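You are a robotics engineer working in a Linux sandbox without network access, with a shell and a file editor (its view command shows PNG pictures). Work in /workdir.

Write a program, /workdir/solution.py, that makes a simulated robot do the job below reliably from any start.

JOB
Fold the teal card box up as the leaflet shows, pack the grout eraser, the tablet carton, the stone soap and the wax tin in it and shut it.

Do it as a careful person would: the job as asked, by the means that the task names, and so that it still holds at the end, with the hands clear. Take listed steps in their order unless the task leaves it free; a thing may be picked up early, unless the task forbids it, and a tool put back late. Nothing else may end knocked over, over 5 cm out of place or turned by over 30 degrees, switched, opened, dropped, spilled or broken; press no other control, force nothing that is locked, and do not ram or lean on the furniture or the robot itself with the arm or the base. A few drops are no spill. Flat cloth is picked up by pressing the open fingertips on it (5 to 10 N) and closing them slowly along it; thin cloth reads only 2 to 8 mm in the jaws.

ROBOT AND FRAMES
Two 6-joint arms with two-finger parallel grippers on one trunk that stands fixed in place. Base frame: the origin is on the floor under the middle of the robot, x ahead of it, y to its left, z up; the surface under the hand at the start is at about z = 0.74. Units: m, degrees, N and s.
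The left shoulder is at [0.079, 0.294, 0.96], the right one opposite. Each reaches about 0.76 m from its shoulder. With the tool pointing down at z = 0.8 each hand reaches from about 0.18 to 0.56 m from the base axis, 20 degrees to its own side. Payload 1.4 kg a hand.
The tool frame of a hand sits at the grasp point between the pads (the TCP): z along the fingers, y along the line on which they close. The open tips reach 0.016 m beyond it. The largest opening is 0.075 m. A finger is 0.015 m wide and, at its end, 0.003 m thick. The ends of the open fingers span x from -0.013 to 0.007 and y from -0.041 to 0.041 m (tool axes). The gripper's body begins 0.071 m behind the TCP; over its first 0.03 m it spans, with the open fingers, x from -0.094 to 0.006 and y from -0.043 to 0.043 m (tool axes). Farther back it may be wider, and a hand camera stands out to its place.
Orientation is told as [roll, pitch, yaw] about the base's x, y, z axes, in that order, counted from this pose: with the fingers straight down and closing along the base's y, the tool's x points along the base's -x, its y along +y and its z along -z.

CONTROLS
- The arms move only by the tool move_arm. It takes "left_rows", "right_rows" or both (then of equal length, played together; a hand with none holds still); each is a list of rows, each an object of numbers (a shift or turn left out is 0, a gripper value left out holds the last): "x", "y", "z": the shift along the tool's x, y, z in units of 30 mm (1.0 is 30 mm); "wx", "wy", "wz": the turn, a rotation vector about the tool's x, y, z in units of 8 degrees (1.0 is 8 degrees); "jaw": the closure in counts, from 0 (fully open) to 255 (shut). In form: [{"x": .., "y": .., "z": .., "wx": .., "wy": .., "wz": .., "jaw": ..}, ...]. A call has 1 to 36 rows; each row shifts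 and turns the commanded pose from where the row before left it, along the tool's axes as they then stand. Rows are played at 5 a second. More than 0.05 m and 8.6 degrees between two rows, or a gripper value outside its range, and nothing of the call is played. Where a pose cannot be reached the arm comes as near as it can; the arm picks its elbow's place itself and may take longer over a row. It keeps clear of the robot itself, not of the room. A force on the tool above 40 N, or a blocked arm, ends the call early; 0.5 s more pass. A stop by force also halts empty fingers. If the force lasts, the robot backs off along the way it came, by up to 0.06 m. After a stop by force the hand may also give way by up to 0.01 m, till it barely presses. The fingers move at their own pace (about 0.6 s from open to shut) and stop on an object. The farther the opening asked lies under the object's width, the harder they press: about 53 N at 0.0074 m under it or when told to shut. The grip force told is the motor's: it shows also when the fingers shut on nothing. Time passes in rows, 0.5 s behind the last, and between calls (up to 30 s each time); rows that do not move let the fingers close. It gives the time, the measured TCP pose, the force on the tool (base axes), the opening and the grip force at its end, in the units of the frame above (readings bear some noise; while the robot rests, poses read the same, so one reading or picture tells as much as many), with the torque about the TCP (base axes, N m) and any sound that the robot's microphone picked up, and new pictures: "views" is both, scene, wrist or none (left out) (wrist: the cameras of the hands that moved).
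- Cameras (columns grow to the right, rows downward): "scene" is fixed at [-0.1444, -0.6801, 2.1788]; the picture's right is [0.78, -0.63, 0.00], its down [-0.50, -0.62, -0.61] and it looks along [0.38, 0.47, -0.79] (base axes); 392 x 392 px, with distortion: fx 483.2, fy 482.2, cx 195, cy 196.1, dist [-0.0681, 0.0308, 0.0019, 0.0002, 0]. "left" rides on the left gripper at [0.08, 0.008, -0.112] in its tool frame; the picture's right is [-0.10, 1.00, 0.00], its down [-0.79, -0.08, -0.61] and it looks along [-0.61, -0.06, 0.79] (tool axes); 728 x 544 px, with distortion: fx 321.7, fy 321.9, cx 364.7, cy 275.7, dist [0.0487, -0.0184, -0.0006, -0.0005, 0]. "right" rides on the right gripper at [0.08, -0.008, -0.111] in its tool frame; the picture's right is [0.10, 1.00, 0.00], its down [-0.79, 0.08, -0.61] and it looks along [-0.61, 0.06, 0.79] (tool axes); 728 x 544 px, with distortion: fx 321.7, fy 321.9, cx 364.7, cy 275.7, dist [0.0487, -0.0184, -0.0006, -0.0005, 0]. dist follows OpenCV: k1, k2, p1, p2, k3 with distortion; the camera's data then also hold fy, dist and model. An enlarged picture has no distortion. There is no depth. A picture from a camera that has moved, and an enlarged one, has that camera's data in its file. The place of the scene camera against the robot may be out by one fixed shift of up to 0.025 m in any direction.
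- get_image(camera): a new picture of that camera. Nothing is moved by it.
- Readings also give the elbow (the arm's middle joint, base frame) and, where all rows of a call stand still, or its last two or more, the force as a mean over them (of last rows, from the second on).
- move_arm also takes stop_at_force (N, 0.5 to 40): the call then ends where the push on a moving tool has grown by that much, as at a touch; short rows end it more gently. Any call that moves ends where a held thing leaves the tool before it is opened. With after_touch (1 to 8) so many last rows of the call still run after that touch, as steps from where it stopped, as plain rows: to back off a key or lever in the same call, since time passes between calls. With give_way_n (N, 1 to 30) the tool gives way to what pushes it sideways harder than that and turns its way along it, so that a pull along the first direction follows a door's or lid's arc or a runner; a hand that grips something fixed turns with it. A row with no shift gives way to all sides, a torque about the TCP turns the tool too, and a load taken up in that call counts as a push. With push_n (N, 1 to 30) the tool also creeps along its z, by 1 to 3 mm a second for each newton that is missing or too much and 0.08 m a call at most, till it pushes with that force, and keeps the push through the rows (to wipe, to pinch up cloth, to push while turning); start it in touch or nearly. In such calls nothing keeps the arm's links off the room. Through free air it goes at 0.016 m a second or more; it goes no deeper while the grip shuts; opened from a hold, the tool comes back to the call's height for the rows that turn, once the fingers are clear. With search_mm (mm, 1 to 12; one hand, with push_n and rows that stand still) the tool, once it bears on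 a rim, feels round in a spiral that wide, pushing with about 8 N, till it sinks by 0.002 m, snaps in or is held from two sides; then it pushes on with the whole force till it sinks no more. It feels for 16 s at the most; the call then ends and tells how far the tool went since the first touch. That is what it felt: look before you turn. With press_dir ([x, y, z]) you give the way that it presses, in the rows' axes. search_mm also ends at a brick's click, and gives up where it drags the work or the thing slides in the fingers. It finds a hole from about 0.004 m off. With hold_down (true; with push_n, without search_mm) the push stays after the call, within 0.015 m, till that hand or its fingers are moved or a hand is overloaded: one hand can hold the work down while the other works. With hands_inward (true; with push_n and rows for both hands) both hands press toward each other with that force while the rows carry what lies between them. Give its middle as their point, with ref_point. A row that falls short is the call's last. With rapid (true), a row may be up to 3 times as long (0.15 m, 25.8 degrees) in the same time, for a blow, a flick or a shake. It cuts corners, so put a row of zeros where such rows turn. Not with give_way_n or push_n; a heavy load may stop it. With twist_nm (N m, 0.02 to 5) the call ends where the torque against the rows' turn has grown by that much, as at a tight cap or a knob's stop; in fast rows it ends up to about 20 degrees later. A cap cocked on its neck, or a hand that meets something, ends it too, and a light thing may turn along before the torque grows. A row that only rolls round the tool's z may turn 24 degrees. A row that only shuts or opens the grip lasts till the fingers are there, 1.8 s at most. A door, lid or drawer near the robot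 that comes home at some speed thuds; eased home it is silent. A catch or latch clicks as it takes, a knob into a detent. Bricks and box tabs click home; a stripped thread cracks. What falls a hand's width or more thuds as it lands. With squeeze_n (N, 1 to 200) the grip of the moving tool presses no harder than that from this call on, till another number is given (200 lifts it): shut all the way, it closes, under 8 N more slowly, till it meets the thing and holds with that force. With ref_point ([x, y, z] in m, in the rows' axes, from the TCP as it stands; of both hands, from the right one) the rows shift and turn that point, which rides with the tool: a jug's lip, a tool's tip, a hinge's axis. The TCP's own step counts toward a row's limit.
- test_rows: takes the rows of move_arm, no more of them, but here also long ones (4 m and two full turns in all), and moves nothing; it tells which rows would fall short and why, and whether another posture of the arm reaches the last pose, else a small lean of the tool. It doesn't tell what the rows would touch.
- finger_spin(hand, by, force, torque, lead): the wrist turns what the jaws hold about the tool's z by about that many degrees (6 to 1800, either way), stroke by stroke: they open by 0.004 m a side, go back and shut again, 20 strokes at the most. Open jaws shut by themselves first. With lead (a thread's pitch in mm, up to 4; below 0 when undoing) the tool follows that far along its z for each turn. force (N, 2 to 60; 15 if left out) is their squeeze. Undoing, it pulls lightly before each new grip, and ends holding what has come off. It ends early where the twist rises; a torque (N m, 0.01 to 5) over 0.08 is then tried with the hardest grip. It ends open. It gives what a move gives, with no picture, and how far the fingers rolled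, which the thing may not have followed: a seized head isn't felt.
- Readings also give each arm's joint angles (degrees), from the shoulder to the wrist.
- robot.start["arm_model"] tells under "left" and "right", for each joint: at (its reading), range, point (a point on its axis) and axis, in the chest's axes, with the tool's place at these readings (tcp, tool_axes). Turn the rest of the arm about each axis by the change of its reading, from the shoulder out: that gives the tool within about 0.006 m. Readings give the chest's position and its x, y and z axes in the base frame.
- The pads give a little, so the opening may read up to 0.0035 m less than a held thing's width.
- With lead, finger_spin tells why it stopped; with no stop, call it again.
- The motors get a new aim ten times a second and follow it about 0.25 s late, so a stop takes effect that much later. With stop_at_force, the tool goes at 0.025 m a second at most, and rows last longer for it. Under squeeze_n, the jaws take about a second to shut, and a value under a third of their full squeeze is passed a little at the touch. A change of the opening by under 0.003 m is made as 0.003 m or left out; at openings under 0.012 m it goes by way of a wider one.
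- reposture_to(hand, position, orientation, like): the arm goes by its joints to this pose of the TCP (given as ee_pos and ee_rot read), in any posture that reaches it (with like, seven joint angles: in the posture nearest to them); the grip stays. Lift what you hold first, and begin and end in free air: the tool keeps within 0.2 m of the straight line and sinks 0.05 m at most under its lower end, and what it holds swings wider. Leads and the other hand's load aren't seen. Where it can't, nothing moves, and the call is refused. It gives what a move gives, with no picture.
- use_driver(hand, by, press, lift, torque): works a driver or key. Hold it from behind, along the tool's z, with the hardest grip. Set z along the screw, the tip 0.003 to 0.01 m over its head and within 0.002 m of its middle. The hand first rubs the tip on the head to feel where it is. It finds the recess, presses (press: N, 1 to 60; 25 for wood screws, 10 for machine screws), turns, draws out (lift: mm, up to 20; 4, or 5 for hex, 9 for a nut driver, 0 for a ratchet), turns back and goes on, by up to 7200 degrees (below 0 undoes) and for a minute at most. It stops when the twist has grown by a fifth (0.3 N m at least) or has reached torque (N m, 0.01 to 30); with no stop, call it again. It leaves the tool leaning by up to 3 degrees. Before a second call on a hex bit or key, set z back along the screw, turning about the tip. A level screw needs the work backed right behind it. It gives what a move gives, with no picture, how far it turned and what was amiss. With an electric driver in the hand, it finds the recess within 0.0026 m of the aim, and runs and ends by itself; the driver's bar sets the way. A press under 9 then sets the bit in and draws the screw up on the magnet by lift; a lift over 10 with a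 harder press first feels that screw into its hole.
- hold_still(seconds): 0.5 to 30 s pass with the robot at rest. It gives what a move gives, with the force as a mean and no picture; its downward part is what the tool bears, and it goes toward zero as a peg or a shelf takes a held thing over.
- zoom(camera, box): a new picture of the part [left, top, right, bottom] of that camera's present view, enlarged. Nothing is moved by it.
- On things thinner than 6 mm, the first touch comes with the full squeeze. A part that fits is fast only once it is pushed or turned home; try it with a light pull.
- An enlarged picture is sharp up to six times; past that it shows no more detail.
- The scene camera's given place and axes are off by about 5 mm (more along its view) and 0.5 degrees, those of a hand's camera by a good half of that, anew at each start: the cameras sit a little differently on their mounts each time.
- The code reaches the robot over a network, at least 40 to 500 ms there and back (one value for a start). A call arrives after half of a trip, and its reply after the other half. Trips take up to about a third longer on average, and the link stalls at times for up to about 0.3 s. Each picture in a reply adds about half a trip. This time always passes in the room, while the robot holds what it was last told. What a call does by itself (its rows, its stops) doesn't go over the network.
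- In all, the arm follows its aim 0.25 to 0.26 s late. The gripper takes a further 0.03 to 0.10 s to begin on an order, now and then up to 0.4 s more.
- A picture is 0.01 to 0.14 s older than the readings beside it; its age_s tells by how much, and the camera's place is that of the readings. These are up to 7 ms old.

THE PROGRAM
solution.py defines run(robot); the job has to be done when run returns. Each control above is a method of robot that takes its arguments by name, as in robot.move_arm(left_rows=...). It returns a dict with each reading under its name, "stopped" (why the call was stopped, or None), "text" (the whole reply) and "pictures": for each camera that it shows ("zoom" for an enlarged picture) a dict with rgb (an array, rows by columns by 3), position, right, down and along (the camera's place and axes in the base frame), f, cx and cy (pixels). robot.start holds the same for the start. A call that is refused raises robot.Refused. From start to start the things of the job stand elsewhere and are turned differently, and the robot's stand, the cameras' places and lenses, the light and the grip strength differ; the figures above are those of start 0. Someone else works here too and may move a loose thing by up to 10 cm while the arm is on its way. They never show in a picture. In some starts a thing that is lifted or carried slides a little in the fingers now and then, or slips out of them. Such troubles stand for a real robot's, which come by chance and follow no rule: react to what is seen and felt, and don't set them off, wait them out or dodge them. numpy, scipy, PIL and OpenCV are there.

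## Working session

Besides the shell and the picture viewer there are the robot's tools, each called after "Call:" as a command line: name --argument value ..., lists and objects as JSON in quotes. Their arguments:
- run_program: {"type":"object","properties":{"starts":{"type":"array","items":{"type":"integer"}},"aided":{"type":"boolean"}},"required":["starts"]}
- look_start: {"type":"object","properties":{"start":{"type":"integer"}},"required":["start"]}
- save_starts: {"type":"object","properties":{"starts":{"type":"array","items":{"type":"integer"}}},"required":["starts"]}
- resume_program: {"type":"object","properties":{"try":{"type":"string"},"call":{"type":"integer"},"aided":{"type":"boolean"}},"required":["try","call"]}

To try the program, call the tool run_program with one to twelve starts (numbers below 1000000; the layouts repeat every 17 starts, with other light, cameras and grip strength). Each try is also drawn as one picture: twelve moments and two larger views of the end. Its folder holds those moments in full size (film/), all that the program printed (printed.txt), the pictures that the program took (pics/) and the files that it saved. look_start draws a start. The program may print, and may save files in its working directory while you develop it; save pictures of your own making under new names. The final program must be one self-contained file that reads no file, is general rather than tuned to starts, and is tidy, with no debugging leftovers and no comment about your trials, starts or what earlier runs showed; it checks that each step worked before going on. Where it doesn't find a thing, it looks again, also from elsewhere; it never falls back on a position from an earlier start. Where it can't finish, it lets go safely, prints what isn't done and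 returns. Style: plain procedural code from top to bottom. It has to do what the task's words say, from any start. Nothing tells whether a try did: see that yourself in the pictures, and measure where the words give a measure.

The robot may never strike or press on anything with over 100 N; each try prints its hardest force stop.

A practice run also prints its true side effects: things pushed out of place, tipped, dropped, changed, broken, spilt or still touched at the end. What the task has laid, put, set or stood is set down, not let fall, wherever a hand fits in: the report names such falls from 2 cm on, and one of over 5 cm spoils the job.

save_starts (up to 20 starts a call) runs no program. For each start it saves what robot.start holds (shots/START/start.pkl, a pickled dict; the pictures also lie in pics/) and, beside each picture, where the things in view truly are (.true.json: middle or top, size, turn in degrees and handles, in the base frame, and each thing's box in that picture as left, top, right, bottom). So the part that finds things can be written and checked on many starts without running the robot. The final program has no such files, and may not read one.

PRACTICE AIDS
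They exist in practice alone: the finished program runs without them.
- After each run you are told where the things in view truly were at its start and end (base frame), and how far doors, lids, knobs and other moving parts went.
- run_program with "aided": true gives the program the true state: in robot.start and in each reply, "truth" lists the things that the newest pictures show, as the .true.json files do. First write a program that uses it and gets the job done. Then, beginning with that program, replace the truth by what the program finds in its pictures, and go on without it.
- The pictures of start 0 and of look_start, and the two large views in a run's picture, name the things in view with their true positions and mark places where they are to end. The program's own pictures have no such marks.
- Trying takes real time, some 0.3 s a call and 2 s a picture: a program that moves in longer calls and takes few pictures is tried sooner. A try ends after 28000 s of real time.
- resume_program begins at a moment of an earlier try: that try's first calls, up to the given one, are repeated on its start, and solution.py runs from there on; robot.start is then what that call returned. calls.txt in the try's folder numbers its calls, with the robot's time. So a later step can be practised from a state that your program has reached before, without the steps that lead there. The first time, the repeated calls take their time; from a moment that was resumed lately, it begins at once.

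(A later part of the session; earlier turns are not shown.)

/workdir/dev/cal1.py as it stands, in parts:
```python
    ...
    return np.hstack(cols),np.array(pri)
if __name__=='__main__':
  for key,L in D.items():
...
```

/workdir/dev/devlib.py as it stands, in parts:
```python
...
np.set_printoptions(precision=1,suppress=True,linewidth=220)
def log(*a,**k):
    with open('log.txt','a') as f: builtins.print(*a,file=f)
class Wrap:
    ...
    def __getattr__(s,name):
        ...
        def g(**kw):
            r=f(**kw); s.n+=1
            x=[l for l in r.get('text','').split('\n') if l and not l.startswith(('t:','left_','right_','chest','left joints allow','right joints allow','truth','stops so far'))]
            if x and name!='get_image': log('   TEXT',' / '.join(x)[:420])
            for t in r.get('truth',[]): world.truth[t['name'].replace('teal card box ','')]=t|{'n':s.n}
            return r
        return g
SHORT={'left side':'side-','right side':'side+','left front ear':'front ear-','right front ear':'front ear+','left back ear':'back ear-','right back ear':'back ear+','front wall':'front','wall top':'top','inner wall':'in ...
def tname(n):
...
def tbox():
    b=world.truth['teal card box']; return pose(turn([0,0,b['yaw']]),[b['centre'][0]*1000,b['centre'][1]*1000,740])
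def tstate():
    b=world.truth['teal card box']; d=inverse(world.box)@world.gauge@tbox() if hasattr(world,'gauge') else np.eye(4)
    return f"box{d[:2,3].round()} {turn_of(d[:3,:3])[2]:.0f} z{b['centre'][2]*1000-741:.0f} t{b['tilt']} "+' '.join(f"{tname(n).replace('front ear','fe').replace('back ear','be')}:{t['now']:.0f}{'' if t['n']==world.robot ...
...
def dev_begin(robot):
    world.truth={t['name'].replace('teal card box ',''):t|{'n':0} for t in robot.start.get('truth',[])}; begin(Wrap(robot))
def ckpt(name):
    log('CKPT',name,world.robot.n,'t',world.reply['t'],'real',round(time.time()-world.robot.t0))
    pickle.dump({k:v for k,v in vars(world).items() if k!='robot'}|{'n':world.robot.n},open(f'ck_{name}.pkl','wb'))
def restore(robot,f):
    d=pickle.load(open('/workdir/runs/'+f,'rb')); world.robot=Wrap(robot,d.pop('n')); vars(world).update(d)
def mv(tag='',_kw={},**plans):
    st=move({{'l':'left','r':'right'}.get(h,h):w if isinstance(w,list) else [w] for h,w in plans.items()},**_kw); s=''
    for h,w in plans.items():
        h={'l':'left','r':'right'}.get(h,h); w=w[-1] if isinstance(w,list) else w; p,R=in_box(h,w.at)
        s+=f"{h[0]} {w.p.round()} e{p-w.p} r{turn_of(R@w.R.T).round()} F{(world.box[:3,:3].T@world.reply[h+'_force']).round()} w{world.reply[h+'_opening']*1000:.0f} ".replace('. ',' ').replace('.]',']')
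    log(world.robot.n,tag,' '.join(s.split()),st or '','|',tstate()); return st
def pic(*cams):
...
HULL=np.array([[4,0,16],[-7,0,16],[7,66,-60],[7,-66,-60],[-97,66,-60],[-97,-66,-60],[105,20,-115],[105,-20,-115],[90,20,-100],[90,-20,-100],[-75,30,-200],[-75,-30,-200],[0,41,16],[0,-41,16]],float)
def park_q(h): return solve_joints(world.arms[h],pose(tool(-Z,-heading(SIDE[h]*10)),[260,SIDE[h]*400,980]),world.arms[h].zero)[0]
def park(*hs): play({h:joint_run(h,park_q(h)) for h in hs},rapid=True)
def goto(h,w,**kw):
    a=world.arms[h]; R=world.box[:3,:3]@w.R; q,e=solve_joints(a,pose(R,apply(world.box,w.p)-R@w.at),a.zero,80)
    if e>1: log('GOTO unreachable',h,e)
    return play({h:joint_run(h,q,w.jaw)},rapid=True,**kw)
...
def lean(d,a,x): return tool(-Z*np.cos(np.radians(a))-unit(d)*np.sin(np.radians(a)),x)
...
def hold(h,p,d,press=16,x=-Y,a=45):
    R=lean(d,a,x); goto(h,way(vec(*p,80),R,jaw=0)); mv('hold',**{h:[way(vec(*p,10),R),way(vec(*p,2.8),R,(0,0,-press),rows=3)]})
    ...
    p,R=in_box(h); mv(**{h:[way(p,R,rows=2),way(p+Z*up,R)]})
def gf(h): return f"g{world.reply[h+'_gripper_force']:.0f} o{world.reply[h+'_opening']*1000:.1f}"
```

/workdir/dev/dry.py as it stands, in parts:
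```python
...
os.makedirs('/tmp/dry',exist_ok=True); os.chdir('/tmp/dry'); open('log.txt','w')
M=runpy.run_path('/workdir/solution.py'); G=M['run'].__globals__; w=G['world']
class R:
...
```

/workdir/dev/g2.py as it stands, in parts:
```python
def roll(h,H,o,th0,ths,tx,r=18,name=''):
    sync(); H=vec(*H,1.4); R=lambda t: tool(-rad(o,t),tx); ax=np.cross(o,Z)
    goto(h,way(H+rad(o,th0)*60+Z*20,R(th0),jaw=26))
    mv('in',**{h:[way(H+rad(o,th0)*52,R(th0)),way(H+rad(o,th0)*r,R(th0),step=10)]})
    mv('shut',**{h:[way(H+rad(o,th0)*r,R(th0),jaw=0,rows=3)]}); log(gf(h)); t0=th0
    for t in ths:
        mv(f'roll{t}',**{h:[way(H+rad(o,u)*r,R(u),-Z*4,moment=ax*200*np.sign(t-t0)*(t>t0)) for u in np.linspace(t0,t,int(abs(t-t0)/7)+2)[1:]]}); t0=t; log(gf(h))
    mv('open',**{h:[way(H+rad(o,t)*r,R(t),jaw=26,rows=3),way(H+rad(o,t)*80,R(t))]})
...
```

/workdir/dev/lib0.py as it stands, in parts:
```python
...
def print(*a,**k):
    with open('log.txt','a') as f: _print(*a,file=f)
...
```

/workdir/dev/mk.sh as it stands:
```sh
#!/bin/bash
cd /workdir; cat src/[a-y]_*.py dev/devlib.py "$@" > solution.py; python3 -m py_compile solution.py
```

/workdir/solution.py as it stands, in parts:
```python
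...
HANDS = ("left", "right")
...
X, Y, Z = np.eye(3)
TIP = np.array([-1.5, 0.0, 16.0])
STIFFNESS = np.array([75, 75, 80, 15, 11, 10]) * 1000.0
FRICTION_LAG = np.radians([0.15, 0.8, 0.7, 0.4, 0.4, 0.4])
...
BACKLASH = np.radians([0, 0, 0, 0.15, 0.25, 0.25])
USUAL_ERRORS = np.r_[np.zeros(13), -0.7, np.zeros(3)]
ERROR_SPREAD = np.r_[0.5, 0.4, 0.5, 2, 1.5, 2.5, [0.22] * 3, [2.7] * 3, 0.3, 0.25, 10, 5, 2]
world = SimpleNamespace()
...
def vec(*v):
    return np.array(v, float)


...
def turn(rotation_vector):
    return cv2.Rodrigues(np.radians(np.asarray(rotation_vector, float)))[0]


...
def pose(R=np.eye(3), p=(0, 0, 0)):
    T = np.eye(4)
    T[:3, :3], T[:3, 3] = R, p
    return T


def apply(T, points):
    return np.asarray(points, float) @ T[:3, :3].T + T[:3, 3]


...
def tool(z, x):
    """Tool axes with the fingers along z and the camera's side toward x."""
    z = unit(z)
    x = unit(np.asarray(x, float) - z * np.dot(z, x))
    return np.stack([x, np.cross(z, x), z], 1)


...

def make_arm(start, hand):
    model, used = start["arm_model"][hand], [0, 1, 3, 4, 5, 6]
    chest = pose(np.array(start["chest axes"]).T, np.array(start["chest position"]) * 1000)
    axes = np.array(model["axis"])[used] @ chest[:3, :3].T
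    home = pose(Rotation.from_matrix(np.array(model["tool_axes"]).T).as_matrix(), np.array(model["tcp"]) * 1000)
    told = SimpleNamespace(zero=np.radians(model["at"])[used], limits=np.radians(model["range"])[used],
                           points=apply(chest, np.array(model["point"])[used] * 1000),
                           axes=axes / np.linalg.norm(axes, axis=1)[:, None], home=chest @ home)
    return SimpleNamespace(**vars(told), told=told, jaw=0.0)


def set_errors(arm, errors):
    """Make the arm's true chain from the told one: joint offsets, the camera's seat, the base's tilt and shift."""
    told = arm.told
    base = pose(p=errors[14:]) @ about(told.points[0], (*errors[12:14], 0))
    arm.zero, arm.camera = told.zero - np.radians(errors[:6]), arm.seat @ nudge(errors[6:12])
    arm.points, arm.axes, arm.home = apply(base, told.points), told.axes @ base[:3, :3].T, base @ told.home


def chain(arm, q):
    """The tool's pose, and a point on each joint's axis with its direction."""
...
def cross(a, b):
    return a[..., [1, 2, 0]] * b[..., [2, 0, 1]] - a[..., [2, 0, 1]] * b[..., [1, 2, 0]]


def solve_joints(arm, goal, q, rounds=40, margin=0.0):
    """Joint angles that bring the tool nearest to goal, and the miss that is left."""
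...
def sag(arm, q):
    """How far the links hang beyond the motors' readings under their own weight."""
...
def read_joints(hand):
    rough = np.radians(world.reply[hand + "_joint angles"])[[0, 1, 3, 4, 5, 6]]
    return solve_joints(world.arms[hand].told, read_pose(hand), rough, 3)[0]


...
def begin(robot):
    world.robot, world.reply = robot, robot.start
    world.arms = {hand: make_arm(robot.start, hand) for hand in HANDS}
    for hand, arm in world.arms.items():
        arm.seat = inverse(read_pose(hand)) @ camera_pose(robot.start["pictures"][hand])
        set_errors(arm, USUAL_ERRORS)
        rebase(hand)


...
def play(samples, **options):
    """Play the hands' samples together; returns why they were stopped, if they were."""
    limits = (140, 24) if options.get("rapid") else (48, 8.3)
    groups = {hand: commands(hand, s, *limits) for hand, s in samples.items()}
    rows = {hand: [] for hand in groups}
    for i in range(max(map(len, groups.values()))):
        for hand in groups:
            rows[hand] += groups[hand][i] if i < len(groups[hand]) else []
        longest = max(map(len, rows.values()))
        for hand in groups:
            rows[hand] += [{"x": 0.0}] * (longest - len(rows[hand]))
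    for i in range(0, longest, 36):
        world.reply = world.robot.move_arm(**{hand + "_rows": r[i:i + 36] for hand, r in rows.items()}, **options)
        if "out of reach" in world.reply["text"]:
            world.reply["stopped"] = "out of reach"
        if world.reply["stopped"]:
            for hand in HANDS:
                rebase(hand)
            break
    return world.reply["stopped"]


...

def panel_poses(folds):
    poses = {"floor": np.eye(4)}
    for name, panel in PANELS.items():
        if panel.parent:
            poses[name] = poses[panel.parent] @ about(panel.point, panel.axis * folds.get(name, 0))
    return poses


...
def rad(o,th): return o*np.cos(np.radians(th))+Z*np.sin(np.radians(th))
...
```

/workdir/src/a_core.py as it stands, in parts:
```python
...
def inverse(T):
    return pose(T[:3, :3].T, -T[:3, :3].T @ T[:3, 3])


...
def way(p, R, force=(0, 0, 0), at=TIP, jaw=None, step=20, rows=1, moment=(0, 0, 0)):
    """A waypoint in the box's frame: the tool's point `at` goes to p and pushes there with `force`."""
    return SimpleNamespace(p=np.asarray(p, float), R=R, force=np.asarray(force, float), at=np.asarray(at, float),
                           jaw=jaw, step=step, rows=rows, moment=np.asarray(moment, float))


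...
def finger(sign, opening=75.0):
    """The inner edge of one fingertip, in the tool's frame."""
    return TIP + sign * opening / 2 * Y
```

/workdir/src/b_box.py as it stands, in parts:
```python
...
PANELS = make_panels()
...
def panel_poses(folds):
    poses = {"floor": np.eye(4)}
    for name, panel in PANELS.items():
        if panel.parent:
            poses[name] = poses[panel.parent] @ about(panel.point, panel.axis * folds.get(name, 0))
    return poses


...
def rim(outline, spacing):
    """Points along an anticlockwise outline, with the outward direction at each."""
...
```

```bash
cd /workdir && cat > dev/sim.py <<'E'
"""My own rough model of the robot and the box, for designing moves: python3 dev/sim.py START [x y yaw] [hinge=angle ...]"""
import sys,os,pickle,runpy,json,glob,time,numpy as np,mujoco,cv2
from scipy.spatial.transform import Rotation as Rot
OUT=os.environ.get('OUT','/tmp/sim'); os.makedirs(OUT,exist_ok=True); os.chdir(OUT); open('log.txt','w')
G=runpy.run_path(os.environ.get('SOL','/workdir/solution.py'))['run'].__globals__; g=type('g',(),G); W=G['world']
P=G['PANELS']; HANDS=G['HANDS']; chain=G['chain']; sag=G['sag']; pose=G['pose']; turn=G['turn']
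LONG={'side-':'left side','side+':'right side','front ear-':'left front ear','front ear+':'right front ear','back ear-':'left back ear','back ear+':'right back ear','front':'front wall','top':'wall top','inner':'inner wall','back':'back wall','lid':'lid','flap':'lid flap','wing-':'left lid wing','wing+':'right lid wing'}
LEN={'side':127,'front ear':40,'back ear':40,'front':175,'top':168,'inner':167,'back':173,'lid':165,'flap':154,'wing':110}
f=lambda v,s=1e-3:' '.join(f'{x*s:.6g}' for x in np.ravel(v))
quat=lambda R:f(Rot.from_matrix(R).as_quat()[[3,0,1,2]],1)
def build(st,things,box,err):
    assets=[]; act=[]; eq=[]
    def mesh(n,V,rgba,extra=''):
        assets.append(f'<mesh name="{n}" vertex="{f(V)}"/>'); return f'<geom name="{n}" type="mesh" mesh="{n}" rgba="{rgba}" {extra}/>'
    def bx(n,lo,hi,rgba,extra=''): lo,hi=np.array(lo,float),np.array(hi,float); return f'<geom name="{n}" type="box" pos="{f((lo+hi)/2)}" size="{f((hi-lo)/2)}" rgba="{rgba}" {extra}/>'
    arms={}; s=''
    for k,h in enumerate(HANDS):
        a=arms[h]=G['make_arm'](st,h); a.seat=np.eye(4); G['set_errors'](a,G['USUAL_ERRORS']+err[k]); prev=np.zeros(3); c=f'contype="{2<<k}" conaffinity="{1|(4>>k)}"'; dark='.25 .25 .28 1' if k==0 else '.35 .25 .25 1'
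        for i in range(6):
            kp=G['STIFFNESS'][i]/1000
            s+=f'<body pos="{f(a.points[i]-prev)}" gravcomp="1"><inertial pos="0 0 0" mass="{[.2,.3,1.2,.8,.3,.3][i]}" diaginertia="1e-3 1e-3 1e-3"/><joint name="{h}{i}" axis="{f(a.axes[i],1)}" damping="{[5,5,5,1.2,1.2,1][i]}" armature="{[.03,.03,.03,.005,.005,.005][i]}" frictionloss="{kp*G["FRICTION_LAG"][i]*1.1}" solreffriction="0.004 1" solimpfriction=".99 .99 .001"/>'
            if 0<i<5: s+=f'<geom name="{h[0]}.link{i}" type="capsule" fromto="0 0 0 {f(a.points[i+1]-a.points[i])}" size=".03" rgba=".8 .8 .8 1" {c}/>'
            act.append(f'<position joint="{h}{i}" kp="{kp}"/>'); prev=a.points[i]
        s+=f'<body name="{h}" pos="{f(a.home[:3,3]-prev)}" quat="{quat(a.home[:3,:3])}" gravcomp="1"><inertial pos="-.04 0 -.1" mass=".5" diaginertia="1e-3 1e-3 1e-3"/>'
        s+=bx(h[0]+'.body',(-96,-43,-100),(6,43,-68),dark,c)+bx(h[0]+'.cam',(62,-24,-135),(105,24,-98),dark,c)+bx(h[0]+'.arm',(0,-15,-125),(70,15,-108),dark,c)+f'<geom name="{h[0]}.motor" type="cylinder" fromto="-.0445 0 -.1 -.0445 0 -.15" size=".03" rgba="{dark}" {c}/>'
        for sg in (1,-1):
            n=h[0]+'.f'+'+-'[sg<0]; sec=lambda z,x0,x1,t:[(x,sg*y,z) for x in (x0,x1) for y in (0,t)]
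            s+=f'<body gravcomp="1"><inertial pos="0 0 0" mass=".08" diaginertia="1e-4 1e-4 1e-4"/><joint name="{n}" type="slide" axis="0 {sg} 0" damping="30" armature=".5" frictionloss="1" range="0 .0375"/>'
            s+=mesh(n,sec(16,-7,4,2.2)+sec(-9,-29.5,4,7),dark,c+' friction=".85" priority="1"')+mesh(n+'2',sec(-9,-29.5,4,7)+sec(-54,-70,6,26)+sec(-68,-80,6,26),dark,c+' friction=".6" priority="1"')+'</body>'
        act.append(f'<position joint="{h[0]}.f+" kp="28800" forcerange="-106 106"/>'); eq.append(f'<joint joint1="{h[0]}.f+" joint2="{h[0]}.f-" solref=".004 1" solimp=".999 .999 .001"/>')
        s+='</body>'*7
    def panel(n,org):
        p=P[n]; o=np.zeros(3) if p.point is None else p.point; V=p.outline.copy(); col='.1 .6 .6 1' if n.rstrip('+-') in('floor','front','side','back','lid') else '.15 .75 .55 1'
        if n=='inner': V=V[[4,5,6,7]]
        if n=='floor': V=V*(0.985,0.98)
        area=cv2.contourArea(V.astype('float32')); m=area*0.55e-6*5
        t=f'<body name="{n}" pos="{f(o-org)}" gravcomp="0.8">' if p.parent else f'<body name="floor" pos="{f(box[:3,3])}" quat="{quat(box[:3,:3])}" gravcomp="0.8"><freejoint name="floor"/>'
        if p.parent: t+=f'<joint name="{n}" axis="{f(p.axis,1)}" stiffness="{LEN[n.rstrip("+-")]*0.047*57.3e-3}" damping=".004" armature="5e-5" range="-30 175"/>'
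        t+=mesh(n,[np.r_[v,z]-o for v in V for z in (0,2.8)],col,f'mass="{m}"')
        return t+''.join(panel(c,o) for c in P if P[c].parent==n)+'</body>'
    s+=panel('floor',np.zeros(3))
    for t in things:
        n=t['name']; R=turn([0,0,t['yaw']]); z=np.array(t['size'])*1000; c=np.array(t['centre'])*1000
        if 'tray' in n:
            s+=f'<body name="{n}" pos="{f((c[0],c[1],740))}" quat="{quat(R)}">'+bx('tray',(-85,-110,0),(85,110,4),'.5 .5 .5 1')+''.join(bx(f'tray{i}',lo+(0,),hi+(12,),'.5 .5 .5 1') for i,(lo,hi) in enumerate([((-85,-110),(-82,110)),((82,-110),(85,110)),((-85,-110),(85,-107)),((-85,107),(85,110))]))+'</body>'
        elif 'teal' not in n:
            s+=f'<body name="{n}" pos="{f((c[0],c[1],744.05+z[2]/2))}" quat="{quat(R)}"><freejoint/><geom name="{n}" mass=".04" rgba=".7 .4 .2 1" '+(f'type="cylinder" size="{f(z[1:]/2)}"' if 'tin' in n else f'type="box" size="{f(z/2)}"')+'/></body>'
    x=f'''<mujoco><option timestep=".002" integrator="implicitfast" cone="elliptic" impratio="10" iterations="30" tolerance="1e-6"><flag sleep="disable"/></option><default><geom friction=".5" solref=".004 1" solimp=".98 .998 .0005"/></default><asset>{''.join(assets)}</asset><worldbody>
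    <geom name="table" type="plane" pos="0 0 .74" size="2 2 .1" rgba=".8 .75 .65 1"/>{s}</worldbody><equality>{''.join(eq)}</equality><actuator>{''.join(act)}</actuator></mujoco>'''
    return mujoco.MjModel.from_xml_string(x),arms
class Robot:
    class Refused(Exception): pass
    def __init__(s,n,box=None,folds={},seed=None):
        st=s.st=pickle.load(open(f'/workdir/shots/{n}/start.pkl','rb')); s.things={t['name']:t for p in glob.glob(f'/workdir/shots/{n}/pics/*.true.json') for t in json.load(open(p))['things']}
        b=s.things['teal card box']; box=box or (b['centre'][0]*1000,b['centre'][1]*1000,b['yaw'])
        err=np.zeros((2,17)) if seed is None else np.random.default_rng(seed).normal(size=(2,17))*np.r_[.1,.06,.08,.3,.3,.5,np.zeros(11)]
        s.m,s.arms=build(st,s.things.values(),pose(turn([0,0,box[2]]),(*box[:2],740)),err); m=s.m; d=s.d=mujoco.MjData(m); s.S=S=type(W)()
        s.hq=np.array([m.joint(n).qposadr[0] for n in LONG]); s.k0=m.jnt_stiffness.copy(); S.rest=np.array([folds.get(n,0.) for n in LONG],float); d.qpos[s.hq]=np.radians(S.rest); S.latched=False
        s.jq={h:m.joint(h+'0').qposadr[0]+np.arange(6) for h in HANDS}; s.ja={h:7*k+np.arange(6) for k,h in enumerate(HANDS)}; S.cmd={}; S.q={}; S.jaw={h:75. for h in HANDS}; S.sq={h:53 for h in HANDS}
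        for h in HANDS:
            a=s.arms[h]; q=S.q[h]=np.radians(st[h+'_joint angles'])[[0,1,3,4,5,6]]; d.qpos[s.jq[h]]=d.ctrl[s.ja[h]]=q+sag(a,q)-a.zero; S.cmd[h]=chain(a.told,q)[0]
            d.joint(h[0]+'.f+').qpos=d.joint(h[0]+'.f-').qpos=d.ctrl[s.ja[h][0]+6]=.0375
        s.snd=[]; s.seen={}; s.film=[]; s.run(.3); s.start=s.reply(None)|{k:st[k] for k in('arm_model','chest axes','chest position','pictures')}
    def save(s,n): pickle.dump((s.d.qpos.copy(),s.d.qvel.copy(),s.d.ctrl.copy(),s.d.time,vars(s.S)),open(f'/tmp/sim/state_{n}.pkl','wb'))
    def load(s,n): s.d.qpos[:],s.d.qvel[:],s.d.ctrl[:],s.d.time,v=pickle.load(open(f'/tmp/sim/state_{n}.pkl','rb')); vars(s.S).update(v); s.run(.04)
    def q(s,h): a=s.arms[h]; q=s.d.qpos[s.jq[h]]+a.zero; return q-sag(a,q)
    def wrench(s,h):
        T,p,ax=chain(s.arms[h],s.d.qpos[s.jq[h]]+s.arms[h].zero); J=np.hstack([np.cross(ax,T[:3,3]-p),ax]); tau=-G['STIFFNESS']*(s.d.ctrl[s.ja[h]]-s.d.qpos[s.jq[h]])+np.array([5,5,5,1.2,1.2,1])*1000*s.d.qvel[s.jq[h]]
        return np.linalg.lstsq(J*(1,1,1,100,100,100),tau,rcond=1e-3)[0]*(1,1,1,.1,.1,.1)
    def run(s,T,goal={}):
        m,d,S=s.m,s.d,s.S; n=max(1,round(T/.02)); c0=d.ctrl.copy()
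        for i in range(n):
            for h in HANDS:
                if h in goal: d.ctrl[s.ja[h]]=c0[s.ja[h]]+(goal[h]-c0[s.ja[h]])*(i+1)/n
                j=s.ja[h][0]+6; d.ctrl[j]+=np.clip(S.jaw[h]/2000-d.ctrl[j],-.00125,.00125); m.actuator_forcerange[j,0]=-2*S.sq[h]
            th=np.degrees(d.qpos[s.hq]); e=np.maximum(25,.5*abs(th)); S.rest=np.clip(S.rest,th-e,th+e); S.rest+=np.where(th-S.rest>15,np.maximum(.6*th-S.rest,0),0)*.02/9
            m.qpos_spring[s.hq]=np.radians(S.rest); i_=list(LONG).index('inner'); m.jnt_stiffness[:]=s.k0
            tip=G['apply'](G['panel_poses'](dict(zip(LONG,th)))['inner'],(0,-164.6,1.4))
            if not S.latched and tip[1]<-58.5 and tip[2]<2.5 and th[i_]>45: S.latched=True; s.snd.append('click')
            if S.latched:
                for k in('front','top','inner'): m.jnt_stiffness[m.joint(k).id]=8; m.qpos_spring[m.joint(k).qposadr[0]]=np.pi/2
            mujoco.mj_step(m,d,10)
            for k,v in s.contacts().items(): s.seen[k]=max(v,s.seen.get(k,0))
    def contacts(s):
        o={}; d=s.d; F=d.efc_force; ad=d.contact.efc_address
        for (a,b),e in zip(d.contact.geom,ad):
            if e>=0 and F[e]>0.1: k=(a,b); o[k]=o.get(k,0)+F[e]
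        return o
    def touch(s,ever=False):
        o=s.seen if ever else s.contacts(); N=lambda i:s.m.geom(i).name.replace('front ear','fe').replace('back ear','be'); r=' '.join(f'{N(a)}/{N(b)}:{v:.0f}' for (a,b),v in o.items() if v>.6 and not('table' in N(a) and '.' not in N(b))); s.seen={}; return r
    def reply(s,stop):
        r={'stopped':stop,'text':'\n'.join([stop or '']+s.snd),'t':round(s.d.time,1),'pictures':{}}; s.snd=[]; T=[]
        for h in HANDS:
            q=s.q(h); X=chain(s.arms[h].told,q)[0]; w=s.wrench(h)
            r|={h+'_ee_pos':X[:3,3]/1000,h+'_ee_rot':Rot.from_matrix(X[:3,:3]@np.diag([-1,1,-1])).as_euler('xyz',degrees=True),h+'_joint angles':np.insert(np.degrees(q),2,0),h+'_opening':2*s.d.joint(h[0]+'.f+').qpos[0],h+'_gripper_force':abs(s.d.actuator_force[s.ja[h][0]+6])/2,h+'_force':w[:3],h+'_moment':w[3:]}
        for n,t in s.things.items():
            if n=='teal card box' or 'teal' not in n:
                b=s.d.body('floor' if 'teal' in n else n); R=b.xmat.reshape(3,3); T.append(t|{'centre':b.xpos+(0,0,.001*('teal' in n)),'yaw':np.degrees(np.arctan2(R[1,0],R[0,0])),'tilt':round(np.degrees(np.arccos(min(1,R[2,2]))))})
        r['truth']=T+[{'name':'teal card box '+LONG[n],'now':np.degrees(s.d.qpos[j])} for n,j in zip(LONG,s.hq)]; return r
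    def move_arm(s,left_rows=(),right_rows=(),squeeze_n=None,**kw):
        S=s.S; rows={'left':left_rows,'right':right_rows}; stop=None; s.run(.2)
        for i in range(max(map(len,rows.values()))):
            goal={}
            for h,R in rows.items():
                if not R: continue
                r=R[i]; a=s.arms[h]; S.cmd[h]=S.cmd[h]@pose(turn([8*r.get(k,0) for k in('wx','wy','wz')]),[30*r.get(k,0) for k in 'xyz'])
                q,e=G['solve_joints'](a.told,S.cmd[h],S.q[h]); S.q[h]=q; goal[h]=q+sag(a,s.q(h))-a.zero
                if e>3: stop='out of reach'
                if 'jaw' in r: S.jaw[h]=75*(1-r['jaw']/255)
                if squeeze_n: S.sq[h]=min(53,squeeze_n)
            s.run(.2,goal)
            if any(np.linalg.norm(s.wrench(h)[:3])>40 for h in goal): stop='force'
            if stop:
                for h in HANDS: q=S.q[h]=s.q(h); S.cmd[h]=chain(s.arms[h].told,q)[0]; s.d.ctrl[s.ja[h]]=s.d.qpos[s.jq[h]]
                break
        s.run(.5); return s.reply(stop)
    def hold_still(s,seconds): s.run(seconds); return s.reply(None)
    def get_image(s,camera): return {}
    def view(s,eye=(1,-.8,.7),at=(0,0,30),span=380,size=(400,300)):
        b=s.d.body('floor'); R=turn([0,0,np.degrees(np.arctan2(b.xmat[3],b.xmat[0]))]); z=-R@G['unit'](eye); x=G['unit'](np.cross(z,[0,0,1])); y=np.cross(z,x); o=b.xpos+R@at/1000-z*1.2; w,h=size
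        u,v=np.meshgrid(np.arange(w)-w/2,np.arange(h)-h/2); V=z+(u[...,None]*x+v[...,None]*y)*span/1200/w; N=w*h; gid=np.zeros(N,'i4'); dist=np.zeros(N); nr=np.zeros(3*N)
        mujoco.mj_multiRay(s.m,s.d,o,V.ravel(),None,1,-1,gid,dist,nr,N,5.); sh=.55+.45*abs(nr.reshape(-1,3)@G['unit'](-z*.5+x*.4+(0,0,.8)))
        im=(s.m.geom_rgba[gid,:3]*sh[:,None]*255).reshape(h,w,3); e=gid.reshape(h,w); im[1:,1:][(e[1:,1:]!=e[:-1,1:])|(e[1:,1:]!=e[1:,:-1])]*=.6; return im.astype('uint8')
    def snap(s,tag='',**k):
        im=s.view(**k); cv2.putText(im,tag,(4,14),0,.5,(0,0,0),1); s.film.append(im)
    def reel(s):
        F=s.film; c=min(4,len(F)); F=F+[F[0]*0]*(-len(F)%c); cv2.imwrite('/workdir/dev/o.png',np.vstack([np.hstack(F[i:i+c]) for i in range(0,len(F),c)])[...,::-1])
if __name__=='__main__':
    A=sys.argv[2:]; kv=dict((a.split('=')[0].replace('fe','front ear').replace('be','back ear'),float(a.split('=')[1])) for a in A if '=' in a); box=[float(a) for a in A if '=' not in a]; seed=kv.pop('seed',None)
    r=Robot(int(sys.argv[1]),box,kv,seed and int(seed)); G['SIM']=r; t0=time.time()
    try: G['run'](r)
    finally:
        if r.film: r.reel()
        print(open('log.txt').read(),f'sim {r.d.time:.0f} s real {time.time()-t0:.0f} s')
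E
python3 - <<'E'
s=open('/workdir/dev/devlib.py').read()
s=s.replace("def log(*a,**k):","SIM=None\ndef snap(tag='',**k):\n    if SIM: SIM.snap(tag,**k)\ndef log(*a,**k):")
s=s.replace("def ckpt(name):\n","def ckpt(name):\n    if SIM: SIM.save(name)\n").replace("open(f'ck_{name}.pkl','wb')","open(('/tmp/sim/' if SIM else '')+f'ck_{name}.pkl','wb')")
s=s.replace("def restore(robot,f):\n    d=pickle.load(open('/workdir/runs/'+f,'rb'));","def restore(robot,f,local=None):\n    if SIM and not local:\n        dev_begin(robot); world.box=tbox(); world.gauge=np.eye(4); park('left','right'); return\n    if SIM: SIM.load(local)\n    d=pickle.load(open(f'/tmp/sim/ck_{local}.pkl' if SIM else '/workdir/runs/'+f,'rb'));")
s=s.replace("st or '','|',tstate()); return st","st or '','|',tstate(),'|',SIM.touch(True) if SIM else ''); return st")
open('/workdir/dev/devlib.py','w').write(s)
s=open('/workdir/dev/g2.py').read()
s=s.replace("t0=t; log(gf(h))","t0=t; snap(str(t))")
open('/workdir/dev/g2.py','w').write(s)
E
dev/mk.sh dev/g2.py && python3 dev/sim.py 6 409 151 -113 side+=52 | cut -c1-200
```

```text
Traceback (most recent call last):
  File "/workdir/dev/sim.py", line 130, in <module>
    r=Robot(int(sys.argv[1]),box,kv,seed and int(seed)); G['SIM']=r; t0=time.time()
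  File "/workdir/dev/sim.py", line 57, in __init__
    s.m,s.arms=build(st,s.things.values(),pose(turn([0,0,box[2]]),(*box[:2],740)),err); m=s.m; d=s.d=mujoco.MjData(m); s.S=S=type(W)()
               ~~~~~^^^^^^^^^^^^^^^^^^^^^^^^^^^^^^^^^^^^^^^^^^^^^^^^^^^^^^^^^^^^^^^^^^
  File "/workdir/dev/sim.py", line 43, in build
    n=t['name']; R=turn([0,0,t['yaw']]); z=np.array(t['size'])*1000; c=np.array(t['centre'])*1000
                                                                                ~^^^^^^^^^^
KeyError: 'centre'
```

```bash
cd /workdir && sed -i "s/^    for t in things:$/    for t in things:\n        if 'centre' not in t: continue/; s/if n=='teal card box' or 'teal' not in n:/if n=='teal card box' or 'teal' not in n and 'centre' in t:/" dev/sim.py && python3 dev/sim.py 6 409 151 -113 side+=52 2>&1 | cut -c1-200
```

```text
Traceback (most recent call last):
  File "/workdir/dev/sim.py", line 131, in <module>
    r=Robot(int(sys.argv[1]),box,kv,seed and int(seed)); G['SIM']=r; t0=time.time()
  File "/workdir/dev/sim.py", line 58, in __init__
    s.m,s.arms=build(st,s.things.values(),pose(turn([0,0,box[2]]),(*box[:2],740)),err); m=s.m; d=s.d=mujoco.MjData(m); s.S=S=type(W)()
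               ~~~~~^^^^^^^^^^^^^^^^^^^^^^^^^^^^^^^^^^^^^^^^^^^^^^^^^^^^^^^^^^^^^^^^^^
  File "/workdir/dev/sim.py", line 44, in build
    n=t['name']; R=turn([0,0,t['yaw']]); z=np.array(t['size'])*1000; c=np.array(t['centre'])*1000
                             ~^^^^^^^
KeyError: 'yaw'
```

```bash
cd /workdir && sed -i "s/if 'centre' not in t: continue/if 'yaw' not in t: continue/; s/not in n and 'centre' in t:/not in n and 'yaw' in t:/" dev/sim.py && python3 dev/sim.py 6 409 151 -113 side+=52 2>&1 | cut -c1-200
```

```text
Traceback (most recent call last):
  File "/workdir/dev/sim.py", line 131, in <module>
    r=Robot(int(sys.argv[1]),box,kv,seed and int(seed)); G['SIM']=r; t0=time.time()
  File "/workdir/dev/sim.py", line 58, in __init__
    s.m,s.arms=build(st,s.things.values(),pose(turn([0,0,box[2]]),(*box[:2],740)),err); m=s.m; d=s.d=mujoco.MjData(m); s.S=S=type(W)()
               ~~~~~^^^^^^^^^^^^^^^^^^^^^^^^^^^^^^^^^^^^^^^^^^^^^^^^^^^^^^^^^^^^^^^^^^
  File "/workdir/dev/sim.py", line 44, in build
    n=t['name']; R=turn([0,0,t['yaw']]); z=np.array(t['size'])*1000; c=np.array(t['centre'])*1000
                                                                                ~^^^^^^^^^^
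KeyError: 'centre'
```

```bash
cd /workdir && sed -i "s/if 'yaw' not in t: continue/if 'yaw' not in t or 'centre' not in t: continue/; s/not in n and 'yaw' in t:/not in n and 'yaw' in t and 'centre' in t:/" dev/sim.py && python3 dev/sim.py 6 409 151 -113 side+=52 2>&1 | cut -c1-200
```

```text
4 in l [98 0 16] e[-0.7 -0.2 -0.5] r[-0 0 0] F[ 9 14 -2] w26  | box[-0. -0.] 0 z-0 t0 side+:52 | 
5 shut l [98 0 16] e[-0.7 -0.1 -0.5] r[-0 0 0] F[ 9 13 -2] w3  | box[-0.  0.] -0 z0 t0 side+:52 | l.f+/side+:10 l.f+2/side+:11 l.f-/side+:10 l.f-2/side+:11
g20 o2.8
6 roll90 l [86 0 19] e[ 0 -0.3 -0.8] r[-0 -0 -0] F[ 3 10 3] w3  | box[-0.  0.] -0 z-0 t0 side+:90 | l.f+/side+:22 l.f+2/side+:11 l.f-/side+:12 l.f-2/side+:14
7 roll105 l [82 0 19] e[-1 -0.2 -0.7] r[-0 0 0] F[1 6 4] w3  | box[-1. -0.] 0 z-0 t0 side+:105 | l.f+/side+:22 l.f-/side+:14 l.f-2/side+:15
8 roll120 l [78 0 17] e[-1.1 -0.2 -0.6] r[-0 0 0] F[ 2 -10 6] w3  | box[-2. -0.] 0 z-0 t0 side+:120 | l.f+/side+:21 l.f-/side+:14 l.f-2/side+:15
9 roll90 l [86 0 19] e[-1.3 -0.6 -0.8] r[-0 1 -0] F[ -2 -10 5] w3  | box[-2. -0.] -0 z-0 t0 side+:89 | l.f+/side+:22 l.f-/side+:14 l.f-2/side+:15 l.f+2/side+:5
10 open l [86 0 81] e[0.5 1.1 1.8] r[ 0 0 -0] F[-0 -3 -3] w26  | box[-18.  -2.] 0 z-0 t0 side+:61 | l.f+/side+:20 l.f-/side+:8 l.f-2/side+:12
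CKPT a 10 t 17.7 real 3
13  l [-98 0 1] e[-0.2 -2.7 0.1] r[-1 0 -0] F[-2 7 12] w75  | box[0. 0.] -0 z-0 t0 side+:61 | table/l.f+:10 l.f-/floor:11
14 sq l [-98 0 1] e[-0.3 -2.5 0.1] r[-1 0 -0] F[-2 6 22] w68  | box[-1.  0.] -0 z-0 t0 side+:61 | table/l.f+:13 l.f-/floor:20 l.f+/side-:20
g14 o68.5
2 g14 o68.0 [-132.4   -2.4    5. ] [-64.5  -2.5   2.9] [-4. 10. 19.] box[-1.  0.] -0 z-0 t0 side-:6 side+:61
6 g14 o67.2 [-131.8   -2.4    9.8] [-64.9  -2.5   3. ] [-3. 10. 19.] box[-1.  0.] -0 z-0 t0 side-:13 side+:61
10 g14 o66.3 [-130.6   -2.4   14.4] [-65.3  -2.5   3.2] [-3. 10. 19.] box[-1.  0.] -0 z-0 t0 side-:18 side+:61
15 g14 o41.6 [-123.3   -1.7   15.4] [-83.4  -1.6   3.7] [-2.  5. 17.] box[6. 1.] 0 z-0 t0 side-:19 side+:61
20 g14 o41.2 [-122.4   -1.7   17.8] [-83.7  -1.6   4. ] [-1.  2. 24.] box[6. 1.] 0 z-0 t0 side-:22 side+:61
26 g14 o40.7 [-120.5   -1.6   22.1] [-83.8  -1.6   4.5] [-1.  2. 24.] box[6. 1.] 0 z-0 t0 side-:27 side+:61
32 g14 o40.3 [-118.1   -1.6   26.1] [-83.8  -1.6   5. ] [-1.  2. 25.] box[6. 1.] 0 z-0 t0 side-:33 side+:61
38 g14 o40.0 [-115.3   -1.6   30. ] [-83.7  -1.6   5.5] [ -2. -11.  24.] box[6. 1.] 0 z-0 t0 side-:39 side+:61
45 g14 o39.6 [-111.5   -1.5   34. ] [-83.4  -1.5   6. ] [ -3. -11.  24.] box[6. 1.] 0 z-0 t0 side-:46 side+:61
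24 open l [-84 0 50] e[-1.5 2.4 3.5] r[1 0 0] F[-1 -3 -2] w75  | box[7. 1.] 0 z-0 t0 side-:24 side+:61 | table/l.f+:7 l.f+/side-:51 l.f-/floor:70 l.f-/side-:34
CKPT b 24 t 35.5 real 5
 sim 35 s real 5 s
```

```bash
cd /workdir && python3 - <<'E'
s=open('dev/sim.py').read()
s=s.replace("return np.linalg.lstsq(J*(1,1,1,100,100,100),tau,rcond=1e-3)[0]*(1,1,1,.1,.1,.1)","return np.r_[np.linalg.lstsq(J[:,:3],tau,rcond=1e-3)[0],0,0,0]")
s=s.replace("np.clip(S.jaw[h]/2000-d.ctrl[j]","np.clip((S.jaw[h] if S.jaw[h]>.1 else -8)/2000-d.ctrl[j]")
open('dev/sim.py','w').write(s)
E
cat > dev/h1.py <<'E'
def run(robot):
    restore(robot,'x')
    hold('left',(0,25),Y,x=-X,a=35)
    h='right'; sg=int(np.sign(lean(-Y,0,-X)[:,1]@Y))
    def w(y,z,l,j,fy,fz,**k): return way((0,y,z),lean(-Y,l,-X),(0,fy,fz),at=finger(sg,j),jaw=j,**k)
    goto(h,w(-175,40,45,0,0,0)); V=dict(eye=(1,-.25,.25),at=(0,-60,50),span=300)
    for t,ws in enumerate([[w(-165,6,45,0,0,0),w(-145,8,45,0,0,0)],[w(-136,45,42,0,1.5,2),w(-112,74,38,0,2.5,2)],[w(-75,88,32,0,3.5,0),w(-40,80,26,20,3,-2.5)],[w(-28,62,22,50,1,-5),w(-27,48,20,50,0,-7)],
        [w(-32,32,15,40,0,-8,rows=2)],[w(-43,22,8,27,0,-6,rows=2)],[w(-53,17,0,16,0,-4,rows=2)],[w(-63,17,0,0,0,-4,rows=3)]]):
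        mv(str(t),r=ws); snap(str(t),**V)
E
dev/mk.sh dev/h1.py && python3 dev/sim.py 6 340 130 -35 side+=77 side-=77 fe+=85 fe-=85 front=8 2>&1 | cut -c1-330
```

```text
3 hold l [ 0 25 3] e[-0.5 -0.1 0.7] r[ 0 -0 -0] F[ 1 1 20] w-2  | box[-0.  0.] 0 z-0 t0 front:8 fe-:85 side-:77 fe+:85 side+:77 | l.f-/floor:22
5 0 r [ 0 -145 8] e[ -0.4 -12.8 -7.1] r[-2 0 0] F[ 1 -7 3] w-3  | box[-0.  0.] -0 z-0 t0 front:6 inner:-1 fe-:85 side-:77 fe+:85 side+:77 top:-1 | l.f-/floor:29 r.f+/inner:22 table/r.f+:4
6 1 r [ 0 -112 74] e[-0.3 5.8 5.8] r[1 0 0] F[ 0 -2 -4] w-3  | box[-0.  0.] -0 z-0 t0 front:53 inner:11 fe-:85 side-:77 fe+:85 side+:77 top:13 | table/r.f+:4 l.f-/floor:23 r.f+/inner:6 r.f-/inner:5
7 2 r [ 0 -40 80] e[-0.2 -2 -1.4] r[-0 -0 0] F[ 1 -8 6] w20  | box[-0.  0.] -0 z-0 t0 front:84 inner:23 fe-:88 side-:77 fe+:88 side+:77 top:32 | l.f-/floor:23 r.f-/inner:3 r.f+/inner:4
8 3 r [ 0 -27 48] e[-0.2 -5.1 -3.4] r[-1 0 0] F[ 1 -4 11] w50  | box[-0.  0.] -0 z-0 t0 front:80 inner:55 fe-:88 side-:84 fe+:88 side+:84 top:56 | l.f-/floor:18 r.f+/inner:9 inner/fe+:8 inner/fe-:8 front/fe+:1 front/fe-:1
9 4 r [ 0 -32 32] e[-0.2 -1.2 -0.9] r[-0 0 -0] F[ 1 -3 11] w40  | box[-0.  0.] -0 z-0 t0 front:84 inner:62 fe-:89 side-:87 fe+:89 side+:87 top:66 | l.f-/floor:23 r.f+/inner:12 front/fe+:3 front/fe-:3 inner/fe+:11 inner/fe-:11 r.f-/front:10
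10 5 r [ 0 -43 22] e[-0.2 1 3.4] r[ 0 0 -0] F[ 1 -3 10] w28  | box[-0.  0.] -0 z-0 t0 front:86 inner:74 fe-:89 side-:87 fe+:89 side+:87 top:69 | l.f-/floor:22 r.f+/inner:23 front/fe+:7 front/fe-:7 inner/fe+:18 inner/fe-:18 r.f-/front:16
11 6 r [ 0 -53 17] e[-0.3 0.6 4.3] r[ 0 0 -0] F[ 1 -3 8] w18  | box[-0.  0.] -0 z-0 t0 front:88 inner:87 fe-:89 side-:88 fe+:89 side+:88 top:77 | l.f-/floor:19 r.f+/inner:20 r.f-/front:16 front/fe+:6 front/fe-:6 inner/fe+:10 inner/fe-:10 top/fe+:5 top/fe-:5 r.f-2/front:6
   TEXT click
12 7 r [ 0 -63 17] e[ 0.2 -0.3 4.7] r[ 0 -0 0] F[0 2 4] w9  | box[0. 0.] 0 z-0 t0 front:90 inner:90 fe-:90 side-:89 fe+:90 side+:89 top:90 | l.f-/floor:25 r.f+/inner:61 r.f-/front:87 r.f-2/front:120 top/fe+:20 top/fe-:20 inner/fe+:7 inner/fe-:8 front/fe+:5 front/fe-:5 r.f+2/inner:13
 sim 19 s real 3 s
```

View /workdir/dev/o.png

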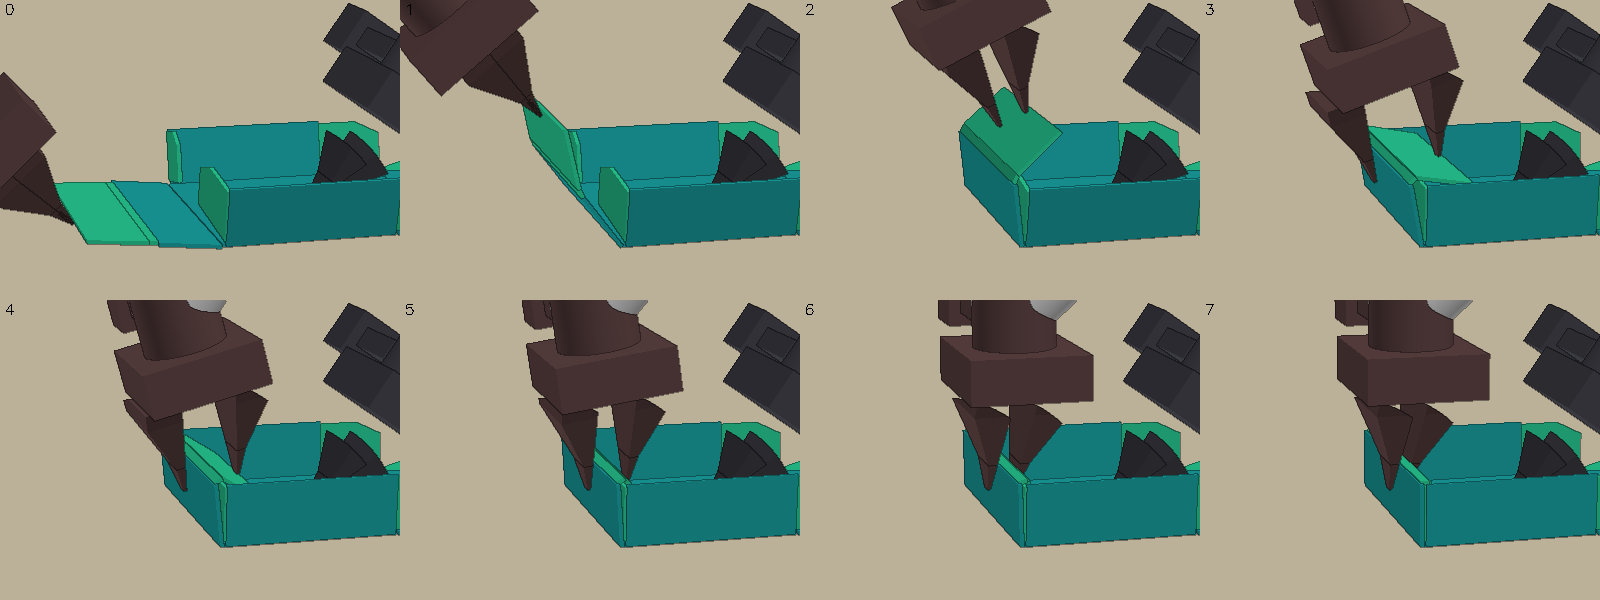

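```bash
cd /workdir && cat > dev/reach.py <<'E'
import runpy,pickle,numpy as np
G=runpy.run_path('/workdir/solution.py')['run'].__globals__; globals().update({k:v for k,v in G.items() if k[0]!='_'})
class R: start=pickle.load(open('/workdir/shots/6/start.pkl','rb'))
begin(R)
def ok(h,box,ws,margin=3):
    a=world.arms[h]; q=a.zero; Q=[]
    for w in ws:
        Rr=box[:3,:3]@w.R; q,e=solve_joints(a,pose(Rr,apply(box,w.p)-Rr@w.at),q,60,np.radians(margin)); Q.append(np.degrees(q))
        if e>0.5 or not np.radians(22)<q[2]<np.radians(150): return None
    return np.array(Q)
def B(x,y,yaw): return pose(turn(Z*yaw),(x,y,740))
E
cat > /tmp/r1.py <<'E'
exec(open('/workdir/dev/reach.py').read())
def side_ways(s,ths,pitch,tx):
    o=s*X; H=vec(s*86.5,0,1.4)
    return [way(H+rad(o,t)*18,tool(-rad(o,t),tx)@turn(Y*pitch)) for t in ths]
for h in HANDS:
  for pos in ((300,170),(350,170),(400,170)):
    for s in (1,-1):
        row=''
        for yaw in range(-120,1,15):
            def best(ths):
                for p in (0,10,-10,20,-20,30):
                    if any(ok(h,B(*pos,yaw),side_ways(s,ths,-p,tx)) is not None for tx in (-Y,Y)): return p
            row+=f'{yaw}:{best((90,132))}/{best((45,90,135))}  '.replace('None','-')
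        print(h,pos,s,row)
E
time python3 /tmp/r1.py
```

```text
left (300, 170) 1 -120:0/0  -105:0/0  -90:0/10  -75:0/-  -60:0/-  -45:-10/-  -30:-20/-  -15:-10/-  0:0/-  
left (300, 170) -1 -120:0/0  -105:0/0  -90:0/0  -75:0/0  -60:0/-10  -45:0/-  -30:-10/-  -15:0/-  0:0/-10  
left (350, 170) 1 -120:0/0  -105:0/0  -90:0/20  -75:0/-  -60:0/-  -45:0/-  -30:0/-  -15:0/-  0:0/-  
left (350, 170) -1 -120:0/0  -105:0/0  -90:0/0  -75:0/0  -60:0/0  -45:0/-20  -30:0/-  -15:0/-  0:0/-  
left (400, 170) 1 -120:0/0  -105:0/10  -90:0/20  -75:0/-  -60:0/-  -45:0/-  -30:0/-  -15:0/-  0:0/-  
left (400, 170) -1 -120:0/10  -105:0/0  -90:0/0  -75:0/0  -60:0/0  -45:0/-  -30:0/-  -15:0/-  0:0/-  
right (300, 170) 1 -120:-/-  -105:-/-  -90:-/-  -75:-/-  -60:30/30  -45:20/20  -30:20/30  -15:20/-  0:30/-  
right (300, 170) -1 -120:-/-  -105:-/-  -90:-/-  -75:-/-  -60:30/-  -45:20/-  -30:20/30  -15:20/20  0:30/30  
right (350, 170) 1 -120:-/-  -105:-/-  -90:-/-  -75:-/-  -60:30/30  -45:20/30  -30:20/30  -15:30/-  0:30/-  
right (350, 170) -1 -120:-/-  -105:-/-  -90:-/-  -75:-/-  -60:30/-  -45:30/-  -30:20/30  -15:30/30  0:30/-  
right (400, 170) 1 -120:-/-  -105:-/-  -90:-/-  -75:-/-  -60:-/-  -45:30/30  -30:30/-  -15:-/-  0:-/-  
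right (400, 170) -1 -120:-/-  -105:-/-  -90:-/-  -75:-/-  -60:-/-  -45:30/-  -30:30/30  -15:30/30  0:-/-  
real	0m15.163s
user	0m15.114s
sys	0m0.040s
```

```bash
cd /workdir && cat > /tmp/r2.py <<'E'
exec(open('/workdir/dev/reach.py').read())
import json,glob
F=np.vstack([apply(T,np.c_[rim(PANELS[n].outline,8)[0],0*rim(PANELS[n].outline,8)[0][:,0]]) for n,T in panel_poses({'side+':70,'side-':70}).items()])
for s in range(17):
    T={t['name']:t for p in glob.glob(f'/workdir/shots/{s}/pics/*.true.json') for t in json.load(open(p))['things']}; t=T['grey goods tray']; Ti=inverse(B(t['centre'][0]*1000,t['centre'][1]*1000,t['yaw'])); row=''
    for yaw in (-20,-35,-50,-65):
        best=(999,)
        for x in range(330,440,10):
            for y in range(40,330,10):
                b=B(x,y,yaw); p=abs(apply(Ti@b,F)[:,:2])-(85,110)
                if np.linalg.norm(np.maximum(p,0),axis=1).min()>15: best=min(best,(int(np.linalg.norm(apply(b,(0,-63,0))[:2]-(60,-300))),x,y)); break
        row+=f' {yaw}:{best}'
    b=T['teal card box']; print(s,b['centre'][:2],b['yaw'],'tray',t['centre'][:2],t['yaw'],row)
E
python3 /tmp/r2.py
```

```text
0 [0.411, 0.209] -112.0 tray [0.425, -0.096] 169.0  -20:(523, 330, 220) -35:(496, 330, 190) -50:(474, 330, 160) -65:(473, 330, 150)
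1 [0.42, 0.203] -64.0 tray [0.522, -0.135] 85.0  -20:(390, 330, 60) -35:(371, 330, 40) -50:(372, 330, 40) -65:(387, 330, 50)
2 [0.368, 0.155] -112.0 tray [0.483, -0.176] 46.0  -20:(382, 330, 50) -35:(371, 330, 40) -50:(372, 330, 40) -65:(378, 330, 40)
3 [0.356, 0.309] -6.0 tray [0.389, 0.012] -59.0  -20:(586, 330, 290) -35:(559, 330, 260) -50:(537, 330, 230) -65:(546, 330, 230)
4 [0.412, 0.16] -108.0 tray [0.374, -0.142] 23.0  -20:(480, 330, 170) -35:(461, 330, 150) -50:(439, 330, 120) -65:(429, 330, 100)
5 [0.415, 0.184] -37.0 tray [0.448, -0.173] -22.0  -20:(413, 330, 90) -35:(387, 330, 60) -50:(380, 330, 50) -65:(395, 330, 60)
6 [0.367, -0.004] -111.0 tray [0.51, -0.297] -99.0  -20:(374, 330, 40) -35:(371, 330, 40) -50:(372, 330, 40) -65:(378, 330, 40)Traceback (most recent call last):
  File "/tmp/r2.py", line 5, in <module>
    T={t['name']:t for p in glob.glob(f'/workdir/shots/{s}/pics/*.true.json') for t in json.load(open(p))['things']}; t=T['grey goods tray']; Ti=inverse(B(t['centre'][0]*1000,t['centre'][1]*1000,t['yaw'])); row=''
                                                                                                                        ~^^^^^^^^^^^^^^^^^^^
KeyError: 'grey goods tray'
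```

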